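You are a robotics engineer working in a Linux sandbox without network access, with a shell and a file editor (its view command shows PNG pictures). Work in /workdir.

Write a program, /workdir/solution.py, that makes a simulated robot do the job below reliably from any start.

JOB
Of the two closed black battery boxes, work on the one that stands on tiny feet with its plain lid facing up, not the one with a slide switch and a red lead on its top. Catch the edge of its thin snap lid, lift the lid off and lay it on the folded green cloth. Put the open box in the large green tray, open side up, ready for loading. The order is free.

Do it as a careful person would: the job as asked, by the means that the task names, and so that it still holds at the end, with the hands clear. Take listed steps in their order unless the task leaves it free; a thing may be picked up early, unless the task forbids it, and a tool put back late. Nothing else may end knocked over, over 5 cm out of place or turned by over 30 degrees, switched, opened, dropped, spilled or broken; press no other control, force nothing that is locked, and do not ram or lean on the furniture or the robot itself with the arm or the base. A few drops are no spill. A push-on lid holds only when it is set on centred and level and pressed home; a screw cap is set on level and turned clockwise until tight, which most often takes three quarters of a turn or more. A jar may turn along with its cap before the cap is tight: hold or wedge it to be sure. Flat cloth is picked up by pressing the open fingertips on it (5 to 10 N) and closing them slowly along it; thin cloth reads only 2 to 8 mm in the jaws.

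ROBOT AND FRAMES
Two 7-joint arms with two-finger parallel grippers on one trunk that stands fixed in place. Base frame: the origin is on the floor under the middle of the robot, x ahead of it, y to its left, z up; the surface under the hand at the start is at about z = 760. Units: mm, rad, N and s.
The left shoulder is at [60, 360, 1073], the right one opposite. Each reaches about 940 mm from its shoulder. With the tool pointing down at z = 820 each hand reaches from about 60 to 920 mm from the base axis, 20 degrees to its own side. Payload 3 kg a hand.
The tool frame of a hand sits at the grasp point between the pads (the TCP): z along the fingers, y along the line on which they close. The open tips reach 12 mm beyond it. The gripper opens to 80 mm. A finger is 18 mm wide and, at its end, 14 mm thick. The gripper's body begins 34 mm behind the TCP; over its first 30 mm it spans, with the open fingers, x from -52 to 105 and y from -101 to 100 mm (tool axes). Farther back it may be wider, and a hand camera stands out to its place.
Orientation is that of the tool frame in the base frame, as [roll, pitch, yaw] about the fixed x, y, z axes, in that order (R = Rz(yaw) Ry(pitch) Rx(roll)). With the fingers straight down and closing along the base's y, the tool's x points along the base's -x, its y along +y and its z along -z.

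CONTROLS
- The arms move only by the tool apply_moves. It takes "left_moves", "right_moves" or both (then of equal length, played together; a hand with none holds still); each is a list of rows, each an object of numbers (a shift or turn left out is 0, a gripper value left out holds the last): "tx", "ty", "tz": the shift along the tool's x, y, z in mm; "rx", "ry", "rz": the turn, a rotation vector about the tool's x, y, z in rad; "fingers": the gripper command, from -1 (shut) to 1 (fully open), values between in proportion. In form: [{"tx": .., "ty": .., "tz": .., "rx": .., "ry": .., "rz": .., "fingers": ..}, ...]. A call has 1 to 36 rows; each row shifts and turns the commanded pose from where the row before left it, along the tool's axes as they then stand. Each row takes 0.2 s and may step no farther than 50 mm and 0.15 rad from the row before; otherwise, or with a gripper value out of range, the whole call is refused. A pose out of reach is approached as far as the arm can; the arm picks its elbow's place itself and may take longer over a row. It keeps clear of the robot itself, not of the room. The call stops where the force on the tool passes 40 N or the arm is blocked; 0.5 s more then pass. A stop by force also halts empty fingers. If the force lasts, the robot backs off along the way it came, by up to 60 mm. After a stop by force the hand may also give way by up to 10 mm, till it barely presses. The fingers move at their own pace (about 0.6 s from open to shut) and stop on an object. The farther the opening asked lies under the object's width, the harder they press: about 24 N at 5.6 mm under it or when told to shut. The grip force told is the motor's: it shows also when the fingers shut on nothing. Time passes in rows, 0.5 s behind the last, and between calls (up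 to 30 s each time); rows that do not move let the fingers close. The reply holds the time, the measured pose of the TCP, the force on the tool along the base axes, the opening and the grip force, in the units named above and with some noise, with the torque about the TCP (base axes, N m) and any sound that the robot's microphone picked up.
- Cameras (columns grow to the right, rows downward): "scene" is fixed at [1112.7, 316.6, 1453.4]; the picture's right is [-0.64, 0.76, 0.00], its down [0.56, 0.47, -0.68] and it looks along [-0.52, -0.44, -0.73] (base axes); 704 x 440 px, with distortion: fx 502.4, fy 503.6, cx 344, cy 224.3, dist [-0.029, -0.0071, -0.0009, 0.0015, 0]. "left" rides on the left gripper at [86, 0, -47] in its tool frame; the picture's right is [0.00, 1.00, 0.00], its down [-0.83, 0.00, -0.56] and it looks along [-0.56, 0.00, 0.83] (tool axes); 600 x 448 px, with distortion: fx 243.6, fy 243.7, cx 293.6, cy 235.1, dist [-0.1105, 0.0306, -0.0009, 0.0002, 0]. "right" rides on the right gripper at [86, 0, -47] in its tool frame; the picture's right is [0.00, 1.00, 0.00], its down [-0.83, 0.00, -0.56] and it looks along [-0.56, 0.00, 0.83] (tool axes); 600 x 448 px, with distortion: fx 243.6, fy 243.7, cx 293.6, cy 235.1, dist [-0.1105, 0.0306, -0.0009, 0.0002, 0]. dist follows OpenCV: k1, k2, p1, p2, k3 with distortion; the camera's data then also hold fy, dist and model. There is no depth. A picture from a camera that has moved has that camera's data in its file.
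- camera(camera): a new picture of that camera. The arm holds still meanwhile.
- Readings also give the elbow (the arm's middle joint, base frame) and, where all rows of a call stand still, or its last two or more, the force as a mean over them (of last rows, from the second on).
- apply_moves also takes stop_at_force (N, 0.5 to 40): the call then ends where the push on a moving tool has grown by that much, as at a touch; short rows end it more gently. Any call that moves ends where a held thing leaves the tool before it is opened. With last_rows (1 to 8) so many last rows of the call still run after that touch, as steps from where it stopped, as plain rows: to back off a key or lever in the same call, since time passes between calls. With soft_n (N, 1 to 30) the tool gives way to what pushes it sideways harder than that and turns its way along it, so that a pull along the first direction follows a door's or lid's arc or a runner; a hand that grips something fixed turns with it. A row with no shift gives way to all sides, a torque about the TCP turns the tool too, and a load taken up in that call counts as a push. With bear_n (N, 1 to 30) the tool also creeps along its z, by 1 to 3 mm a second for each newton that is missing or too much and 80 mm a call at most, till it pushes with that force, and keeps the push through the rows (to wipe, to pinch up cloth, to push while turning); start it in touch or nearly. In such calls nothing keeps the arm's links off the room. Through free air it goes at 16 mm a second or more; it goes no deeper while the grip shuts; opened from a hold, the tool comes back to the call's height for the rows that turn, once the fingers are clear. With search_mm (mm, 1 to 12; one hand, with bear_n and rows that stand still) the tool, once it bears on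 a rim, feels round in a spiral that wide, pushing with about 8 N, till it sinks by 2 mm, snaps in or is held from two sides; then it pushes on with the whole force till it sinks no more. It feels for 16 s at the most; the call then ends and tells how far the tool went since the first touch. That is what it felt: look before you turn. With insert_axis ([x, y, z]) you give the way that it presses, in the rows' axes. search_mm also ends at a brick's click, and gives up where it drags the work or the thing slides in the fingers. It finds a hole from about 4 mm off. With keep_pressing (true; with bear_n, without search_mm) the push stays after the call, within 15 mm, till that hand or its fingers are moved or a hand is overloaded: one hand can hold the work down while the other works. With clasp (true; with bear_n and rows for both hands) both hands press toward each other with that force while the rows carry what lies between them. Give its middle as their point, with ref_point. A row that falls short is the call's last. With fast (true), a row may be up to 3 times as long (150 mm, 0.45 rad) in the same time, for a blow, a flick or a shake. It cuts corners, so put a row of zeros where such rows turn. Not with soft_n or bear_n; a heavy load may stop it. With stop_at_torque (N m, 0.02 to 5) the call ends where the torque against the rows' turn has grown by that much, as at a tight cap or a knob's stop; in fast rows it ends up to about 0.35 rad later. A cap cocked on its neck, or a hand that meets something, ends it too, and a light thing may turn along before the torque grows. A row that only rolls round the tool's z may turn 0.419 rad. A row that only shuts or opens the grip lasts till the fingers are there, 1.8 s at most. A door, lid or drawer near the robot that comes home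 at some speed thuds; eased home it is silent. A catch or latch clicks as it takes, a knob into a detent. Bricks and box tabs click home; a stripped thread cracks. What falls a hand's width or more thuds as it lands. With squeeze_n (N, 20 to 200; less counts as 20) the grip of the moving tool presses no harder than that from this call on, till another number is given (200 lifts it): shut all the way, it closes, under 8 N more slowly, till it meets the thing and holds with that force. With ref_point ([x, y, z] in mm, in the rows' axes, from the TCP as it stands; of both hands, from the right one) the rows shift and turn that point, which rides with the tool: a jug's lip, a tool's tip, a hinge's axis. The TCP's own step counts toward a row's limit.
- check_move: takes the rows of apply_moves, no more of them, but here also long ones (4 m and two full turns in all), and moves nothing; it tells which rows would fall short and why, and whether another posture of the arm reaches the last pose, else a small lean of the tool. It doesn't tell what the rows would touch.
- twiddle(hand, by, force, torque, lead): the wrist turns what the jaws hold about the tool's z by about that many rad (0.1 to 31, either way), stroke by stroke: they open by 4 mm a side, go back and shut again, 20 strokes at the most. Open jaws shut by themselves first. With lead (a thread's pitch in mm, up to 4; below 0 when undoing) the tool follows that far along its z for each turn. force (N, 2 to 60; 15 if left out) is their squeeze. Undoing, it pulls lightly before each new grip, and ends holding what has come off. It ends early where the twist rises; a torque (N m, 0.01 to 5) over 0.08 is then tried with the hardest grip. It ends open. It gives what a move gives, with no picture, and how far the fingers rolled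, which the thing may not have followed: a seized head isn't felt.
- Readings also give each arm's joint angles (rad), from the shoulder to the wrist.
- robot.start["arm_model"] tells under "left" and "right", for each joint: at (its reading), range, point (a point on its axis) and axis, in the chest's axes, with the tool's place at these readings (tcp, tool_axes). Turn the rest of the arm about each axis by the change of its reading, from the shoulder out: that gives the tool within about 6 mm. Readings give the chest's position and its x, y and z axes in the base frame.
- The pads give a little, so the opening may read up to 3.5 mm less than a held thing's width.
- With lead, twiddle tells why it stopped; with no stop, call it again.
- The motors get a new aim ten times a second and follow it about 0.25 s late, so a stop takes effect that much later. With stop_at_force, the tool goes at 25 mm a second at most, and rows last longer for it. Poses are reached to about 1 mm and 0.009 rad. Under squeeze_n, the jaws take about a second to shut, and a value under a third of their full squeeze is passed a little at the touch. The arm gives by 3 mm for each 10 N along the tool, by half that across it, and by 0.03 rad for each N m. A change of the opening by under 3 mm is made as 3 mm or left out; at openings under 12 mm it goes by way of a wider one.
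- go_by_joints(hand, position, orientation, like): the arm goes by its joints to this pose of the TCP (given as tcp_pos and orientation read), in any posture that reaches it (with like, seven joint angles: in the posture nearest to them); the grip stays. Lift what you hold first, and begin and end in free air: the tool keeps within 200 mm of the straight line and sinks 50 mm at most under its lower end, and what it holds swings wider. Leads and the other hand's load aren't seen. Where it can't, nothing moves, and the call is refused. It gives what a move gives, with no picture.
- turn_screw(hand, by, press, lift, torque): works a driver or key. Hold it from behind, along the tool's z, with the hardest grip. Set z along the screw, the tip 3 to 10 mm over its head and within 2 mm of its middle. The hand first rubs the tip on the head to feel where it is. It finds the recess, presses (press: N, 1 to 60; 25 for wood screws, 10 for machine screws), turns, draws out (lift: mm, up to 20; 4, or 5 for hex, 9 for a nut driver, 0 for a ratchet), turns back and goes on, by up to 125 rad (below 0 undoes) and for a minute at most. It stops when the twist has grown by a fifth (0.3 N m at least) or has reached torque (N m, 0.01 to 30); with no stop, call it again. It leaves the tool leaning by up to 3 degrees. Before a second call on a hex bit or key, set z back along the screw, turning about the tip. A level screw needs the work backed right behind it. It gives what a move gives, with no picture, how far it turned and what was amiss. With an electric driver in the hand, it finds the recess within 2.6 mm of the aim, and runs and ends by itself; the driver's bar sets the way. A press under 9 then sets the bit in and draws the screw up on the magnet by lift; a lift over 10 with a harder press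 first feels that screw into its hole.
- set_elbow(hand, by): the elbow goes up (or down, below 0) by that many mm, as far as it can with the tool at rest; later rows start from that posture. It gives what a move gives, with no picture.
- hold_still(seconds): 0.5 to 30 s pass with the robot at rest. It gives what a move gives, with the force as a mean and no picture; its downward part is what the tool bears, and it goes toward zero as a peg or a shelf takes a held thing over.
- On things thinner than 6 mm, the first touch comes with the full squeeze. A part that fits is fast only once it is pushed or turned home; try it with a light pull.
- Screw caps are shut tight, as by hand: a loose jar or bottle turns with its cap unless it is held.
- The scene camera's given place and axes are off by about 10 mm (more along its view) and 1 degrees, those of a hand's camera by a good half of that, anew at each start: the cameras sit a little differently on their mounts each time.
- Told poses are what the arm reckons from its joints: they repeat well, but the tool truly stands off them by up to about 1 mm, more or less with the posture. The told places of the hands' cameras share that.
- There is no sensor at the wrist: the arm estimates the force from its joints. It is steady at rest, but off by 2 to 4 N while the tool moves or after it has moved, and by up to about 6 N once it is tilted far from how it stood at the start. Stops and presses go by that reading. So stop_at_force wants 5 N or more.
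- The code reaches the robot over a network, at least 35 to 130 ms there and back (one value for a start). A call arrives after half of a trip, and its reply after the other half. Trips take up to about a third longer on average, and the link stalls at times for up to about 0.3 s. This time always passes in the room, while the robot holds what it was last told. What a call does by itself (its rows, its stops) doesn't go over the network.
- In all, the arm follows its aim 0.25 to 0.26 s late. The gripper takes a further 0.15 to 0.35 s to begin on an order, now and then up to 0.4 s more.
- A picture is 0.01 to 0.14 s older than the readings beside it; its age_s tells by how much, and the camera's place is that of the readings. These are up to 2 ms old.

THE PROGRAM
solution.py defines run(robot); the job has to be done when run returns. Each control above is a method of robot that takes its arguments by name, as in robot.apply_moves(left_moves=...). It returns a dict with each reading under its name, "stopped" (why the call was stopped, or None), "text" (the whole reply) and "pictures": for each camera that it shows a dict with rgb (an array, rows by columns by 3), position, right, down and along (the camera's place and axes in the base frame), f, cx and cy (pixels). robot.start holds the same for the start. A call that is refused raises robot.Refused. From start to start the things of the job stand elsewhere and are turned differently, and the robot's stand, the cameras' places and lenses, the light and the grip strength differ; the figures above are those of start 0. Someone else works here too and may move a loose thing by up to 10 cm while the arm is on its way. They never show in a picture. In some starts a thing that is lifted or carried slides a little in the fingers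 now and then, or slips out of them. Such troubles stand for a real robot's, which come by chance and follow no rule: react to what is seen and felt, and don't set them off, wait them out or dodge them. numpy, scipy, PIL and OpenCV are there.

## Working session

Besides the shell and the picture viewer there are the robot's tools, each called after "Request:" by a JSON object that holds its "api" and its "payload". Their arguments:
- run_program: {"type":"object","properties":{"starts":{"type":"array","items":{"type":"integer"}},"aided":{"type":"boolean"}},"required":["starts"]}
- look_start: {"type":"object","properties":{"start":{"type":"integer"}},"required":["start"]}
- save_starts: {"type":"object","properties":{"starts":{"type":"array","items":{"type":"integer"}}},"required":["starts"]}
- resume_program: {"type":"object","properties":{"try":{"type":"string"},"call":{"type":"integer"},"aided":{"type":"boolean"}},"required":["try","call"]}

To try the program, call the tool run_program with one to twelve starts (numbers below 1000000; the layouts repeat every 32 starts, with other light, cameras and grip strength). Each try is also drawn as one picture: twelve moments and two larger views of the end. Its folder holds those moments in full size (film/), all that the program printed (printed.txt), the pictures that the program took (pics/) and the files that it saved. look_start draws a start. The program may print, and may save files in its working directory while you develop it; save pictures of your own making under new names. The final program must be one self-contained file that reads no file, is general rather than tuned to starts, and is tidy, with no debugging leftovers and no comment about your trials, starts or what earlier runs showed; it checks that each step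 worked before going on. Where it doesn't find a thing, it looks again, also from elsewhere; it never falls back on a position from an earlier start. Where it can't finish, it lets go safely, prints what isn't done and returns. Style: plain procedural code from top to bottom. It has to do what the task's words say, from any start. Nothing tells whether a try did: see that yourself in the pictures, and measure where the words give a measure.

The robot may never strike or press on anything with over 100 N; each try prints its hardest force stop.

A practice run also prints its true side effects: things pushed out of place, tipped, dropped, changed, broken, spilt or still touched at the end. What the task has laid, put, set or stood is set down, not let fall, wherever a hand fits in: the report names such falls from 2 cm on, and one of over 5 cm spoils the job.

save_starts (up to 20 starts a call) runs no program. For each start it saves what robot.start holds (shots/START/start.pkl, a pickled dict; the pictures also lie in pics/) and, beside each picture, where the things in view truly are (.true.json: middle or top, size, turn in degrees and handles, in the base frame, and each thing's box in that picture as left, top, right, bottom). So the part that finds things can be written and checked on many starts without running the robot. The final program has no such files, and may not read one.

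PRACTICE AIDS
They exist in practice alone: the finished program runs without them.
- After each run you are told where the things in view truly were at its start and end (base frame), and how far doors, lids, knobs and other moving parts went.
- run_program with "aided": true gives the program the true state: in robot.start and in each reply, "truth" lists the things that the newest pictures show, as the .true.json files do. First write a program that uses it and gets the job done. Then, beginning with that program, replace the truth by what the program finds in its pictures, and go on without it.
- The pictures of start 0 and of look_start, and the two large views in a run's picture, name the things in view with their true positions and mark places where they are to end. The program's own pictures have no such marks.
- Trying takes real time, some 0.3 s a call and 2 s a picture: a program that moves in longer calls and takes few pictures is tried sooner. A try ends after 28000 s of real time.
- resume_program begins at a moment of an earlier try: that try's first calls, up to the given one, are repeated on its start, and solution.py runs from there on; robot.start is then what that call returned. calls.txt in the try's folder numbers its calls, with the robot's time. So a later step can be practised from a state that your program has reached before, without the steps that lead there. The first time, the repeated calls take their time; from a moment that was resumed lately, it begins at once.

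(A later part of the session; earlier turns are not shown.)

```bash
cd /workdir && ls && wc -l motion.py geom.py vision.py job.py && cat motion.py geom.py
```

```text
aided.py
bak
brief.sh
build.sh
dbg.py
e1.py
e2.py
e3.py
e4.py
e5.py
ed.py
final.sh
geom.py
head.py
job.py
last.sh
lg.sh
lib.py
logs.sh
mk.sh
mkx.sh
mont.py
motion.py
mounts011.pkl
pics
recs.py
res.py
runs
sheet6.py
shots
solution.py
start0
sum.sh
t_108.py
t_cal.py
t_cast.py
t_col.py
t_draw.py
t_find.py
t_hold.py
t_hold2.py
t_kick.py
t_open.py
t_ov.py
t_pick.py
t_side.py
t_side2.py
t_st.py
t_sw.py
t_vis.py
t_wb.py
t_wb2.py
t_wb3.py
t_wb4.py
top.py
truth.py
vision.py
x1.py
x10.py
x11.py
x12.py
x13.py
x14.py
x15.py
x2.py
x3.py
x4.py
x5.py
x6.py
x7.py
x8.py
x9.py
  138 motion.py
   91 geom.py
  146 vision.py
  670 job.py
 1045 total
"""Stands the footed battery box in the green tray, lifts its snap lid off and lays the lid on the green cloth.

The hand cameras are calibrated on the table top first. From then on the robot looks at how the box and the lid
lie, does the one step that this calls for, and looks again. Units are mm, rad and N, in the base frame.
A pose is (x, y, z, yaw, pitch, roll, width) of the upper face of the box or the lid.
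"""
import cv2
import numpy as np
from scipy.optimize import least_squares
from scipy.spatial.transform import Rotation

# The table and the things on it.
TABLE_Z = 760.5
RIM_Z = TABLE_Z + 28
BOX = np.array([68.0, 32.0, 19.0])
CORNERS = [[-1, -1], [-1, 1], [1, 1], [1, -1]]
GREEN_SIZE = {"tray": (216, 136, TABLE_Z + 26), "cloth": (140, 140, TABLE_Z + 18)}
WOOD_TINT = np.array([0.45, 0.0, -0.28])

# The robot. FINGER_SHAPE is a finger's outline as (outward, upward) from its tip.
SHOULDER = {"left": np.array([60.0, 360.0, 1073.0]), "right": np.array([60.0, -360.0, 1073.0])}
OTHER = {"left": "right", "right": "left"}
YAW_MIDDLE = {"left": np.radians(-67), "right": np.radians(67)}
TOOL_DOWN = np.diag([-1.0, 1.0, -1.0])
TIP = 12.0
FINGER_SHAPE = ((1, 0), (7, 0), (14, 0), (21, 0), (28, 15), (35, 27))
FINGER_ROW = 310
CAMERA = np.array([86.0, 0.0, -47.0])
CAMERA_TILT = np.radians(34)

# How far the fits may stray from their first guess.
MOUNT_SPREAD = np.array([4, 4, 8, 0.01, 0.01, 0.01])
FREE_FIT = np.array([10, 10, 10, 0.2, 0.2, 0.2])
LEVEL_FIT = np.array([10, 10, 0.3, 0.2, 0.005, 0.005])

# Heights of the TCP: over all things, with the box just off the table, with the lid off, with the lead hanging free.
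CLEAR_Z = TABLE_Z + 75
LOW_Z = TABLE_Z + 61
LID_Z = TABLE_Z + 70
HOP_Z = TABLE_Z + 170

# Grips. The depths are those under the lid's top at which the fingertips try to catch its edge.
LEAN = np.radians(-25)
PITCHES = (LEAN, np.radians(8))
BOX_GRIP = {"left": (10.0, LEAN), "right": (20.0, 0.0)}
EDGE_GRIPS = [[[s, -1], [s, 1]] for s in np.linspace(-0.7, 0.7, 11)] + [[[-1, s], [1, s]] for s in (-0.5, 0, 0.5)]
SEAM_DEPTHS = (2.1, 1.9, 2.3, 1.6, 2.7, 3.1, 1.2, 2.0, 3.4, 0.8, 2.5, 2.9, 3.8)
LOOSE_DEPTHS = (1.3, 0.8)

# Where the hands wait, meet and look from. A survey view is (x, y, height, yaw, pitch), the angles in degrees.
REST = {"left": [540.0, 330.0, 1000.0], "right": [500.0, -500.0, 1000.0]}
MEETING = np.array([600.0, 0.0, 980.0])
VIEW_TURN = {"left": (np.radians(-184), LEAN), "right": (0.0, np.radians(-10))}
SURVEY = {"right": [(600, -160, 255, -40, -10), (580, -200, 280, 30, -30),
                    (630, -220, 265, 110, -15), (560, -380, 285, 0, -15)],
          "left": [(680, 170, 240, 0, -22), (720, 210, 250, -90, -20),
                   (840, 170, 205, -180, -25), (790, 100, 240, -180, -28)]}
LOOKOUTS = [(780, 130), (650, -50), (620, -330), (620, 280), (800, -150), (450, 0), (850, 330), (700, -520)]
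SEARCH = np.array([(0, 0), (130, 0), (60, -150), (60, 150), (-100, 0)])
ROUNDS = 24

# What is known: the newest readings, each camera's mount error and colour cast, where things are, what is done.
now = {}
mount = {}
cast = {"left": 0.0, "right": 0.0}
places = {}
done = {}


# Moving the hands

def wrap(angle, period=2 * np.pi):
    return (angle + period / 2) % period - period / 2


def heading(yaw):
    return np.array([np.cos(yaw), np.sin(yaw), 0.0])


def axes(yaw, pitch=0.0, roll=0.0):
    """Tool axes. The camera looks toward yaw; a negative pitch raises it over the fingers."""
    lean = Rotation.from_euler("YX", [-pitch, roll]).as_matrix()
    return Rotation.from_euler("z", yaw).as_matrix() @ TOOL_DOWN @ lean


def bearing(hand, point):
    return np.arctan2(point[1] - SHOULDER[hand][1], point[0] - SHOULDER[hand][0])


def wrist_yaw(hand, point, yaw):
    """The same yaw, counted inside the range that the wrist can roll through."""
    middle = bearing(hand, point) + YAW_MIDDLE[hand]
    return middle + wrap(yaw - middle)


def tool(hand):
    """Measured place and (yaw, pitch, roll) of a hand."""
    place = np.array(now[hand + "_tcp_pos"], float)
    roll, pitch, yaw = now[hand + "_orientation"]
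    return place, np.array([wrist_yaw(hand, place, yaw + np.pi), pitch, wrap(roll + np.pi)])


def note(reply):
    """Keeps the newest readings, and listens for the lid's catch."""
    now.update(reply)
    heard = "".join(line for line in reply["text"].splitlines() if line.startswith("heard"))
    if "pop" in heard or "snap" in heard:
        now["unsnapped"] = heard.rfind("pop") > heard.rfind("snap")


def play(robot, hand, rows, **options):
    """Plays rows on one hand and tells whether they ran to their end."""
    for first in range(0, len(rows), 36):
        note(robot.apply_moves(**{hand + "_moves": rows[first:first + 36]}, **options))
        if now["stopped"]:
            return False
    return True


def move(robot, hand, place, turn=None, gap=None, step=40.0, **options):
    """Goes in a straight line to a place and a turn (yaw, pitch, roll)."""
    start, start_turn = tool(hand)
    place = np.asarray(place, float)
    turn = start_turn if turn is None else np.array([wrist_yaw(hand, place, turn[0]), *turn[1:], 0.0][:3])
    count = int(max(np.linalg.norm(place - start) / step, np.abs(turn - start_turn).sum() / 0.14)) + 1
    rows, before = [], axes(*start_turn)
    for i in range(1, count + 1):
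        after = axes(*(start_turn + (turn - start_turn) * i / count))
        values = [*(before.T @ (place - start) / count), *Rotation.from_matrix(before.T @ after).as_rotvec()]
        rows.append(dict(zip(("tx", "ty", "tz", "rx", "ry", "rz"), map(float, values))))
        before = after
    if gap is not None:
        rows[0]["fingers"] = gap / 40.0 - 1.0
    return play(robot, hand, rows + [{}, {}], **options)


def fingers(robot, hand, gap, **options):
    play(robot, hand, [{"fingers": gap / 40.0 - 1.0}], **options)


# Camera geometry

def camera_pose(pic, fix=None):
    """Place and axes of the camera that took pic, with its mount's error taken out."""
    fix = mount.get(pic["hand"], np.zeros(6)) if fix is None else fix
    frame = np.column_stack([pic["right"], pic["down"], pic["along"]])
    return pic["position"] + frame @ fix[:3], frame @ Rotation.from_rotvec(fix[3:6]).as_matrix()


def project(pic, points):
    """Pixels (column, row) of points in the base frame."""
    place, frame = camera_pose(pic)
    local = (np.asarray(points, float) - place) @ frame
    depth = np.maximum(local[..., 2], 1.0)
    x, y = local[..., 0] / depth, local[..., 1] / depth
    k1, k2, p1, p2, k3 = pic["dist"]
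    r2 = np.minimum(x * x + y * y, 4.0)
    gain = 1 + r2 * (k1 + r2 * (k2 + r2 * k3))
    column = (x * gain + 2 * p1 * x * y + p2 * (r2 + 2 * x * x)) * pic["f"] + pic["cx"]
    row = (y * gain + 2 * p2 * x * y + p1 * (r2 + 2 * y * y)) * pic["fy"] + pic["cy"]
    return np.stack([column, row], -1)


def on_plane(pic, points, z, fix=None):
    """Where the rays that were aimed at points meet the level z, given the mount's error fix."""
    place, frame = camera_pose(pic)
    true_place, true_frame = camera_pose(pic, fix)
    rays = (points - place) @ frame @ true_frame.T
    return true_place + rays * ((z - true_place[2]) / rays[..., 2:])


def grid(centre, z, half, pitch):
    """Points of a level square about centre: rows run along x, columns along y."""
    ticks = np.arange(-half, half + pitch / 2, pitch)
    x, y = np.meshgrid(centre[0] + ticks, centre[1] + ticks, indexing="ij")
    return np.dstack([x, y, np.full_like(x, z)])


def sample(pic, image, points):
    """Values of image at points, and which of them are in sight."""
    pixels = project(pic, points).astype(np.float32)
    column, row = pixels[..., 0], pixels[..., 1]
    seen = (column > 1) & (column < image.shape[1] - 2) & (row > 1) & (row < FINGER_ROW)
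    return cv2.remap(image, column, row, cv2.INTER_LINEAR), seen


def table_matches(first, second, centre, reach):
    """Pairs of points at which two pictures show the same patch of the table top."""
    points, size = grid(centre, TABLE_Z, 260, 1.0), 14
    a, seen_a = sample(first, np.log(first["rgb"].mean(2, dtype=np.float32) + 8), points)
    b, seen_b = sample(second, np.log(second["rgb"].mean(2, dtype=np.float32) + 8), points)
    a, b = (cv2.GaussianBlur(v, (0, 0), 0.8) - cv2.GaussianBlur(v, (0, 0), 5) for v in (a, b))
    wide, pairs = size + reach, []
    for i in range(wide, len(points) - wide, 16):
        for j in range(wide, len(points) - wide, 16):
            patch, area = (np.s_[i - half:i + half + 1, j - half:j + half + 1] for half in (size, wide))
            if not (seen_a[patch].all() and seen_b[area].all()):
                continue
            fit = cv2.matchTemplate(b[area], a[patch], cv2.TM_CCOEFF_NORMED)
            u, v = np.unravel_index(fit.argmax(), fit.shape)
            if fit[u, v] < 0.65 or min(u, v) == 0 or max(u, v) == 2 * reach:
                continue
            peak = fit[u - 1:u + 2, v - 1:v + 2]
            slope = np.array([peak[2, 1] - peak[0, 1], peak[1, 2] - peak[1, 0]]) / 2
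            twist = (peak[0, 0] + peak[2, 2] - peak[0, 2] - peak[2, 0]) / 4
            bend = -np.array([[peak[:, 1] @ [1, -2, 1], twist], [twist, peak[1] @ [1, -2, 1]]])
            if np.linalg.eigvalsh(bend)[0] > 0.03:
                shift = np.array([u, v]) - reach + np.linalg.solve(bend, slope)
                pairs.append([points[i, j], points[i, j] + [*shift, 0]])
    return np.array(pairs).reshape(-1, 2, 3)


def calibrate(pics, centre):
    """Finds the mount error that makes several views of the table agree; gives the count of agreeing patches."""
    hand = pics[0]["hand"]
    mount[hand] = np.zeros(6)
    for reach in (22, 6):
        sets = [(a, b, table_matches(a, b, centre, reach)) for i, a in enumerate(pics) for b in pics[:i]]

        def gaps(fix):
            return np.concatenate([on_plane(a, pairs[:, 0], TABLE_Z, fix) - on_plane(b, pairs[:, 1], TABLE_Z, fix)
                                   for a, b, pairs in sets])[:, :2]

        fix = mount[hand]
        for scale in (12.0, 6.0, 3.0, 1.5, 0.7, 0.5, 0.5):
            weight = 1 / (1 + (gaps(fix) ** 2).sum(1, keepdims=True) / scale ** 2)
            fix = least_squares(lambda f: np.append(gaps(f) * weight, f / MOUNT_SPREAD), fix, x_scale=MOUNT_SPREAD).x
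        mount[hand] = fix
    return int((np.hypot(*gaps(fix).T) < 1.0).sum())
```

```bash
cd /workdir && cat vision.py
```

```text
# Finding things in pictures

def ramp(value, low, high):
    return np.clip((value - low) / (high - low), 0, 1)


def channels(pic):
    """Logarithms of red, green and blue, with the camera's colour cast taken out."""
    return cv2.split(np.log(cv2.GaussianBlur(pic["rgb"].astype(np.float32), (0, 0), 0.7) + 4) - cast[pic["hand"]])


def colour_cast(pics):
    """How far the reddest fifth of the pictures, the table's wood, is off its usual colour."""
    pixels = np.log(np.float32([pic["rgb"][:FINGER_ROW] for pic in pics]) + 4).reshape(-1, 3)
    tints = pixels - pixels[:, 1:2]
    return np.float32(np.clip(np.median(tints[tints[:, 0] > np.percentile(tints[:, 0], 80)], 0) - WOOD_TINT, -0.2, 0.2))


def paleness(pic):
    """Low on black plastic, high on all that is lighter or more coloured."""
    red, green, blue = channels(pic)
    return 2 * np.maximum(red, green) - blue


def greenness(pic, kind):
    """+1 where the picture has the green of the tray or the cloth, -1 where it has not, 0 on black."""
    red, green, blue = channels(pic)
    over_red, over_blue = green - red, green - blue
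    pure = ramp(over_red - 0.7 * over_blue, 0.0, 0.06) * ramp(over_red, 0.25, 0.33)
    match = ramp(over_red, -0.03, 0.04) * ramp(over_red + over_blue, 0.2, 0.3) * (pure if kind == "cloth" else 1 - pure)
    black = ramp(over_red, -0.28, -0.2) * ramp(over_red + over_blue, 0.3, 0.2) * ramp(green, 4.3, 4.0)
    return (2 * match - 1) * (1 - black)


def turned(top, yaw):
    """A square top view, turned so that its rows run along yaw."""
    middle = (len(top) - 1) / 2
    return cv2.warpAffine(top, cv2.getRotationMatrix2D((middle, middle), -np.degrees(yaw), 1), top.shape)


def turned_place(centre, yaw, cell, count, pitch):
    along, across = (np.array(cell) - (count - 1) / 2) * pitch
    return (along * heading(yaw) + across * heading(yaw + np.pi / 2))[:2] + centre[:2]


def window(top, length, width, pitch):
    size = (2 * round(width / pitch / 2) + 1, 2 * round(length / pitch / 2) + 1)
    return cv2.blur(top, size, borderType=cv2.BORDER_CONSTANT)


def find_green(pics, kind, near, half=330.0):
    """Best place for the tray or the cloth: middle, yaw and the share of its top that shows its green."""
    (length, width, z), pitch = GREEN_SIZE[kind], 3.0
    views = [sample(pic, greenness(pic, kind), grid(near, z, half, pitch)) for pic in pics]
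    top = np.float32(sum(v * seen for v, seen in views) / np.maximum(sum(seen for _, seen in views), 1))
    best = {"share": -1.0}
    for yaw in np.radians(np.arange(0, 180, 2)):
        score = window(turned(top, yaw), length, width, pitch)
        if score.max() > best["share"]:
            cell = np.unravel_index(score.argmax(), score.shape)
            best = {"share": float(score.max()), "yaw": yaw, "at": turned_place(near, yaw, cell, len(top), pitch)}
    return best


def dark_rectangles(pic, near, z, half):
    """Poses of level, evenly dark rectangles of the box's size, the clearest first."""
    (length, width), pitch = BOX[:2], 1.5
    top, seen = sample(pic, paleness(pic), grid(near, z, half, pitch))
    found = []
    for yaw in np.radians(np.arange(0, 180, 5)):
        view, whole = turned(top, yaw), window(turned(np.float32(seen), yaw), length + 6, width + 6, pitch) > 0.99
        inside = window(view, length - 8, width - 8, pitch)
        spread = np.sqrt(np.maximum(window(view * view, length - 8, width - 8, pitch) - inside ** 2, 0))
        flank, end = window(view, length - 8, 4, pitch), window(view, 4, width - 8, pitch)
        sides = [np.roll(strip, round(way * (reach / 2 + 4) / pitch), axis) - inside
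                 for strip, reach, axis in ((flank, width, 1), (end, length, 0)) for way in (-1, 1)]
        score = (0.5 * np.min(sides, 0) + 0.5 * np.mean(sides, 0) - spread) * whole
        for cell in np.argwhere((score > 0.15) & (score == cv2.dilate(score, np.ones((15, 15))))):
            x, y = turned_place(near, yaw, cell, len(top), pitch)
            found.append((score[tuple(cell)], np.array([x, y, z, yaw, 0, 0, width])))
    poses = []
    for _, pose in sorted(found, key=lambda item: -item[0]):
        if all(np.hypot(*(pose - other)[:2]) > 22 for other in poses):
            poses.append(pose)
    return poses[:6]


def face_axes(pose):
    return Rotation.from_euler("ZYX", pose[3:6]).as_matrix()


def face_points(pose, shares):
    """Points of a box's top face, given as shares (-1 to 1) of its half length and half width."""
    return pose[:3] + (np.asarray(shares) * [BOX[0], pose[6]] / 2) @ face_axes(pose)[:, :2].T


def face_edges(pic, pose, reach):
    """Points on the face's border, the outward directions there, and the edges that the picture has along them."""
    flanks, ends = np.linspace(-0.85, 0.85, 22), np.linspace(-0.75, 0.75, 10)
    shares = np.array([[s, way] for way in (-1, 1) for s in flanks] + [[way, s] for way in (-1, 1) for s in ends])
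    pixels = project(pic, face_points(pose, shares))
    along = project(pic, face_points(pose, shares + 0.05 * (np.abs(shares) < 1))) - pixels
    out = along[:, ::-1] * [1, -1] / np.linalg.norm(along, axis=1, keepdims=True)
    out *= np.sign((out * (pixels - pixels.mean(0))).sum(1, keepdims=True))
    steps = np.arange(-reach - 1, reach + 1.1, 0.5)
    rays = np.float32(pixels[:, None] + steps[:, None] * out[:, None])
    profile = cv2.remap(pic["pale"], rays[..., 0], rays[..., 1], cv2.INTER_LINEAR, borderMode=cv2.BORDER_REPLICATE)
    profile = np.minimum(profile, np.percentile(profile[:, 0], 70) + 0.75)
    rise = profile[:, 4:] - profile[:, :-4]
    pick = (rise * (1 - 0.3 * np.abs(steps[2:-2]) / reach)).argmax(1)
    seen = (pixels > 3).all(1) & (pixels < [pic["pale"].shape[1] - 3, FINGER_ROW]).all(1)
    clear = rise[np.arange(len(pick)), pick] > 0.2
    return shares[seen], out[seen], (pixels + steps[2:-2][pick, None] * out)[seen], clear[seen]


def fit_face(pics, guess, spread):
    """Fits the top face of the box or the lid to the pictures. Gives its pose and the share of its border seen."""
    start, spread = np.append(guess, 0.5), np.append(spread, [0.1, 0.3])
    pose = start
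    for reach in (12, 10, 8, 6, 4, 4):
        found = [face_edges(pic, pose, reach) for pic in pics]
        clear = np.concatenate([edges[3] for edges in found])
        if clear.sum() < 15:
            return guess, 0.0

        def offsets(p):
            return np.concatenate([((project(pic, face_points(p, shares)) - edge) * out).sum(1) - p[7]
                                   for pic, (shares, out, edge, _) in zip(pics, found)])

        for scale in (reach / 2, reach / 4):
            weight = clear / (1 + (offsets(pose) / scale) ** 2)
            pose = least_squares(lambda p: np.append(offsets(p) * weight, 2 * (p - start) / spread),
                                 pose, x_scale=spread).x
    return pose[:7], float(np.mean(clear & (np.abs(offsets(pose)) < 1.5)))


def face_marks(pic, pose):
    """How much the face shows of red, of any pattern and of a pale switch at one end; all are small on a plain lid."""
    points = face_points(pose, np.dstack(np.meshgrid(np.linspace(-0.85, 0.85, 84), np.linspace(-0.75, 0.75, 35))))
    red, green, _ = (sample(pic, channel, points)[0] for channel in channels(pic))
    smooth = cv2.GaussianBlur(green, (0, 0), 1.2)
    switch = max(np.percentile(end[5:-5], 92) - np.median(end) for end in (smooth[:, :16], smooth[:, -16:]))
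    pattern = (smooth - cv2.GaussianBlur(green, (0, 0), 7)).std()
    return np.percentile(red - green, 98) - np.median(red - green), pattern, switch
```

```bash
cd /workdir && sed -n 1,340p job.py
```

```text
# Looking around

def apart(a, b):
    return np.hypot(a[0] - b[0], a[1] - b[1])


def overreach(hand, place, turn):
    """How far beyond the arm's length the wrist would have to go."""
    along, out = axes(*turn)[:, 2], heading(bearing(hand, place))
    out = out - (out @ along) * along
    return np.linalg.norm(place - 207 * along - 88 * out / np.linalg.norm(out) - SHOULDER[hand]) - 712


def reachable(hand, place, turn):
    """That place, or the nearest one toward the shoulder at which the arm is not fully stretched."""
    place = np.array(place, float)
    while overreach(hand, place, turn) > -3:
        place -= 3 * heading(bearing(hand, place))
    return place


def rise(robot, hand):
    here = tool(hand)[0]
    if here[2] < CLEAR_Z - 3:
        move(robot, hand, [*here[:2], CLEAR_Z], step=15)


def travel(robot, hand, place, turn, gap=None):
    """Takes an empty hand over the top of everything to a place, with the other hand out of its way."""
    other = OTHER[hand]
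    if apart(tool(other)[0], place) < 330 and apart(tool(other)[0], REST[other]) > 20:
        rest(robot, other)
    rise(robot, hand)
    if not move(robot, hand, place, turn, gap):
        rise(robot, hand)
        move(robot, hand, place, turn, gap)


def rest(robot, hand):
    rise(robot, hand)
    move(robot, hand, REST[hand], VIEW_TURN[hand])


def look(robot, hand):
    note(robot.camera(camera=hand))
    pic = dict(now["pictures"][hand], hand=hand)
    pic["pale"] = paleness(pic)
    return pic


def view(robot, hand, target, height, turn=None, aside=0.0):
    """Takes a picture of target from that height over the table, or from as near as the arm gets."""
    turn = VIEW_TURN[hand] if turn is None else turn
    back = height * np.tan(CAMERA_TILT + turn[1] - np.radians(10))
    eye = [*target[:2], TABLE_Z + height] - back * heading(turn[0]) + aside * heading(turn[0] + np.pi / 2)
    travel(robot, hand, reachable(hand, eye - axes(*turn) @ CAMERA, turn), turn)
    return look(robot, hand)


def hand_for(point):
    left, right = (apart(point, SHOULDER[hand]) for hand in ("left", "right"))
    return "right" if right < max(left, min(770, left + 150)) else "left"


def survey(robot, hand):
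    """Looks over the table from several sides and calibrates the place and the colours of the hand's camera."""
    pics = []
    for shift in (0, 60):
        for x, y, height, *turn in SURVEY[hand]:
            pics.append(view(robot, hand, (x + shift, y + shift), height, np.radians(turn)))
        if calibrate(pics, np.mean(SURVEY[hand], 0)[:2] + [40, 40]) > 100:
            cast[hand] = colour_cast(pics)
            return pics
    raise RuntimeError(f"the {hand} camera could not be calibrated")


def locate_green(robot, kind, pics, near):
    """Finds the tray or the cloth in pics, or else by looking from other places."""
    for spot in [near, *LOOKOUTS, None]:
        found = find_green(pics, kind, near)
        if 0.1 < found["share"] < 0.6:
            found = find_green([view(robot, hand_for(found["at"]), found["at"], 290)], kind, found["at"])
        if found["share"] > 0.45:
            places[kind] = found
            return
        if spot is not None:
            pics, near = [view(robot, hand_for(spot), spot, 290)], spot
    raise RuntimeError(f"the green {kind} was not found")


def follow_green(pic, kind):
    """Brings the place of the tray or the cloth up to date; tells whether it is still where it was."""
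    old, found = places[kind], find_green([pic], kind, places[kind]["at"], 260)
    if found["share"] > 0.05:
        places[kind] = found
    return found["share"] > 0.1 and apart(found["at"], old["at"]) < 15


def inside(points, at, yaw, size, margin):
    """Which of the points lie within a rectangle that is grown by margin."""
    local = (np.asarray(points)[..., :2] - at[:2]) @ Rotation.from_euler("z", yaw).as_matrix()[:2, :2]
    return (np.abs(local) < np.array(size[:2]) / 2 + margin).all(-1)


def within(kind, points, margin):
    return inside(points, places[kind]["at"], places[kind]["yaw"], GREEN_SIZE[kind], margin)


def lies_on(kind, pose):
    """Whether the box or the lid lies level and wholly in the tray or on the cloth."""
    level = np.hypot(*pose[4:6]) < np.radians(10)
    return level and pose[2] < RIM_Z and within(kind, face_points(pose, CORNERS), -2).all()


def ground(points, box=None):
    """How high the table, the tray, the cloth and the box stand at points."""
    z = np.where(within("tray", points, -7), TABLE_Z + 2, np.where(within("tray", points, 3), RIM_Z, TABLE_Z))
    z = np.maximum(z, within("cloth", points, 10) * (TABLE_Z + 20))
    return z if box is None else np.maximum(z, inside(points, box, box[3], BOX, 1.5) * box[2])


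def corner_heights(pose):
    """How high the corners of a face stand over the table, or over the cloth if it is there."""
    return face_points(pose, CORNERS)[:, 2] - TABLE_Z - 18 * within("cloth", pose, 0)


def clutter(pose, shift, box=None):
    """The mean height of what would surround the box or the lid after that shift. A thing in the tray is walled in."""
    around = face_points(pose, np.dstack(np.meshgrid(np.linspace(-1.5, 1.5, 25), np.linspace(-2.6, 2.6, 21)))) + shift
    return np.where(within("tray", pose, 0) & ~within("tray", around, 0), RIM_Z, ground(around, box)).mean()


def foreign(point):
    """Whether one of the other black things stood there at the start."""
    return any(apart(point, other) < 30 for other in places["others"])


def inspect(robot, near, least=0.6):
    """Looks at a place from two sides. Lists what may be the box or its lid as (upper face, pose), nearest first."""
    pics = [view(robot, hand_for(near), near, 175, aside=aside) for aside in (-55, 55)]
    guesses = [guess for pic in pics for z in (20, 3) for guess in dark_rectangles(pic, near, TABLE_Z + z, 180)]
    guesses += [guess + [0, 0, 14, 0, 0, 0, -14] for guess in guesses if guess[2] > TABLE_Z + 10]
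    fits, things = sorted((fit_face(pics, guess, FREE_FIT) for guess in guesses), key=lambda fit: -fit[1]), []
    rolled = [pose for pose, share in fits if share > least and pose[6] > BOX[1] - 7 and abs(pose[5]) > 0.5]
    for pose, share in fits:
        narrow, new = pose[6] < BOX[1] - 7, all(apart(pose, other) > 15 for _, other in things)
        doubtful = narrow and all(apart(pose, other) > 15 for other in rolled)
        if share > least + 0.2 * doubtful and -4 < pose[2] - TABLE_Z < 45 and new and not foreign(pose):
            reds, patterns, switches = np.transpose([face_marks(pic, pose) for pic in pics])
            face = "underside" if min(patterns) > 0.05 and np.mean(switches) > 0.22 else "plain"
            face = "side" if narrow else "hollow" if min(patterns) > 0.13 else face
            log("  thing", face, np.round(pose[:3], 1), np.round(np.degrees(pose[3:6]), 1), round(share, 2), round(min(reds), 2), round(min(patterns), 3), round(np.mean(switches), 2))
            if min(reds) < 0.22 or within("tray", pose, 0):
                things.append((face, pose))
    return sorted(things, key=lambda thing: apart(thing[1], near))


def sightings(robot, near):
    """Yields what is seen at near, then wherever something black shows around it, then any vaguer outline at near."""
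    yield inspect(robot, near)
    visited = []
    for shift in SEARCH:
        centre = near[:2] + shift
        for spot in dark_rectangles(view(robot, hand_for(centre), centre, 260), centre, TABLE_Z + 12, 240)[:4]:
            if apart(spot, near) < 300 and not foreign(spot) and all(apart(spot, other) > 15 for other in visited):
                visited.append(spot)
                yield [(face, pose) for face, pose in inspect(robot, spot) if apart(pose, spot) < 50]
    yield [(face, pose) for face, pose in inspect(robot, near, 0.45) if apart(pose, near) < 50]


def seek_box(robot):
    """Finds the box, also under its leaning lid. Gives the face that it turns up, and the pose of that face."""
    for things in sightings(robot, places["box"]):
        for face, pose in sorted(things, key=lambda thing: thing[0] == "plain"):
            if corner_heights(pose).min() > 10:
                places["box"] = pose
                places["lead"] += wrap(pose[3] - places["lead"], np.pi)
                return face, pose
        leaning = [pose for _, pose in things if apart(pose, places["box"]) < 60 and corner_heights(pose).max() > 10]
        if leaning and "lid" in places:
            return "hollow", places["box"]
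    raise RuntimeError("the battery box was not found")


def seek_lid(robot, box):
    """Finds the lid once it is off the box. Gives the pose of its top, or None."""
    for things in sightings(robot, places.setdefault("lid", box)):
        for face, pose in things:
            if apart(pose, box) > 15 and face != "side" and (face == "plain" or apart(pose, places["lid"]) < 100):
                places["lid"] = pose
                return pose
    return None


def pick_out_box(robot, pics, near):
    """Tells the box with the plain lid from the other black things, and keeps the places of them all."""
    plain, dark = [], []
    for spot in [*LOOKOUTS, None]:
        for pic in pics:
            for guess in dark_rectangles(pic, near, TABLE_Z + 20, 280):
                pose, share = fit_face([pic], guess, LEVEL_FIT)
                red, pattern, _ = face_marks(pic, pose)
                dark.append(pose)
                if share > 0.6 and red < 0.15 and pattern < 0.1:
                    plain.append((red + pattern - share / 10, pose))
        if plain:
            places["box"] = min(plain, key=lambda item: item[0])[1]
            places["others"] = [pose for pose in dark if apart(pose, places["box"]) > 50]
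            return
        if spot is not None:
            pics, near = [view(robot, hand_for(spot), spot, 220)], spot
    raise RuntimeError("the battery box with the plain lid was not found")


# Gripping, carrying and setting down

def grip_yaw(hand, point, yaw):
    """That yaw or its opposite: the left camera goes on the far side of the fingers, the right one on the near side."""
    middle = bearing(hand, point) + np.radians(-147 if hand == "left" else -10)
    return middle + wrap(yaw - middle, np.pi)


def finger_room(pose, ends, box=None):
    """How far below a face the fingertips can get when they close on these two points of its border."""
    first, second = face_points(pose, ends)
    way = np.arctan2(*(second - first)[1::-1])
    finger = np.array([[*(edge + sign * out * heading(way) + side * heading(way + np.pi / 2))[:2], up]
                       for edge, sign in ((first, -1), (second, 1))
                       for out, up in FINGER_SHAPE for side in (-10, 0, 10)])
    return min(first[2], second[2]) - (ground(finger, box) - finger[:, 2]).max()


def best_grip(pose, box):
    """The pair of points on the lid's border that the fingers can best get down to, and a score for it."""
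    found = []
    for ends in EDGE_GRIPS:
        first, second = face_points(pose, ends)
        flaws = abs(second[2] - first[2]) / 3 + np.abs(np.sum(ends, 0)).sum() + apart(first, second) / 70
        found.append((first, second, min(finger_room(pose, ends, box), 5) - flaws))
    return max(found, key=lambda grip: grip[2])


def hover(robot, hand, pose, offset, turn, gap):
    """Brings the open hand over the box and looks again. Gives its pose, or None if it seems to have been moved."""
    travel(robot, hand, pose[:3] + offset, turn, gap)
    fresh, share = fit_face([look(robot, hand)], pose, LEVEL_FIT)
    log("  hover", np.round(fresh[:3], 1), np.round(np.degrees(fresh[3:6]), 1), round(share, 2))
    if share > 0.55 and apart(fresh, pose) < 6:
        return fresh
    confirmed = "doubted" in places and apart(pose, places["doubted"]) < 4
    places["doubted"] = pose
    return pose if confirmed else None


def holding(hand):
    """Whether the jaws are pressed onto something."""
    return now[hand + "_finger_gap"] > 0.6 and now[hand + "_gripper_force"] > 5


def dark_reach(pic):
    """How many pixels the held thing covers in front of the fingers, lengthwise and across, thin leads left out."""
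    smooth, middle = cv2.medianBlur(np.uint8(np.clip(35 * pic["pale"], 0, 255)), 15) / 35, round(pic["cx"])
    across = np.median(smooth[285:300], 0)
    strips = (np.median(smooth[285:140:-1, middle - 25:middle + 26], 1),
              across[middle:middle + 120], across[middle:middle - 120:-1])
    ahead, right, left = (np.argmax(s > (s[:15].mean() + np.percentile(s, 85)) / 2 + 0.1) for s in strips)
    return ahead, right + left


def face_width(pic, pose):
    """How many pixels wide the face should be just in front of the fingers."""
    flanks = project(pic, face_points(pose, np.dstack(np.meshgrid(np.linspace(-1, 1, 200), [-1, 1]))))
    return np.ptp([flank[np.abs(flank[:, 1] - 292).argmin(), 0] for flank in flanks])


def lower(robot, hand, z):
    """Lowers the hand gently until it touches, which is expected with the TCP at z. Gives the height reached."""
    (x, y, _), turn = tool(hand)
    move(robot, hand, [x, y, z + 10], turn, step=5, stop_at_force=8)
    for _ in range(2):
        if tool(hand)[0][2] > z + 3:
            move(robot, hand, [x, y, z - 6], turn, step=1.5, stop_at_force=5)
    return tool(hand)[0][2]


def let_go(robot, hand):
    """Opens the jaws a little, since even shut ones may hold the thin lead, and takes the hand up."""
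    fingers(robot, hand, min(now[hand + "_finger_gap"] + 10, 80))
    rise(robot, hand)


def set_down(robot, hand, below=20.0):
    """Sets down the held thing, which reaches that far below the TCP, and lets go. Tells whether it was still held."""
    if holding(hand):
        lower(robot, hand, TABLE_Z + below + 20 * within("cloth", tool(hand)[0], 0))
    held = holding(hand)
    let_go(robot, hand)
    return held


def carry(robot, hand, kind, offset, turn):
    """Carries the held thing over the tray or the cloth, following it if it was moved. Tells whether it arrived."""
    first = places[kind]["at"]
    for _ in range(3):
        wanted = [*places[kind]["at"], 0] + offset
        goal = reachable(hand, wanted, turn)
        if apart(goal, wanted) > 30 or apart(places[kind]["at"], first) > 140:
            return False
        if not (move(robot, hand, goal, turn, step=25) and holding(hand)):
            return False
        if follow_green(look(robot, hand), kind):
            return True
    return False


def bring_aside(robot, hand):
    """Takes the held thing to the table beside the tray, where both hands reach."""
    rise(robot, hand)
    spot = [*places["tray"]["at"], tool(hand)[0][2]] - 185 * heading(bearing("left", places["tray"]["at"]) - 0.4)
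    return move(robot, hand, spot, step=20)


def come_down_on(robot, hand, spot, yaw, gap, roll=0.0):
    """Lowers the fingertips onto a spot, or as far as they get. Gives the hand's turn and the TCP's height."""
    turn = (grip_yaw(hand, spot, yaw), 0, roll)
    if overreach(hand, spot + [0, 0, TIP], turn) > 0:
        turn = (turn[0], LEAN if hand == "left" else -LEAN / 2, roll)
    travel(robot, hand, [*spot[:2], CLEAR_Z], turn, gap)
    return turn, lower(robot, hand, spot[2] + TIP)


def plan_draw(pose, quarter, box):
    """Plans a draw along one of the tray's sides. Gives its cost, direction, first spot, opening and length."""
    tray = places["tray"]
    way = tray["yaw"] + quarter * np.pi / 2
    frame = np.array([heading(way), heading(way + np.pi / 2)])
    spot, opening, advance = pose[:3] - 8 * frame[0], 0, 35
    if within("tray", pose, 0):
```

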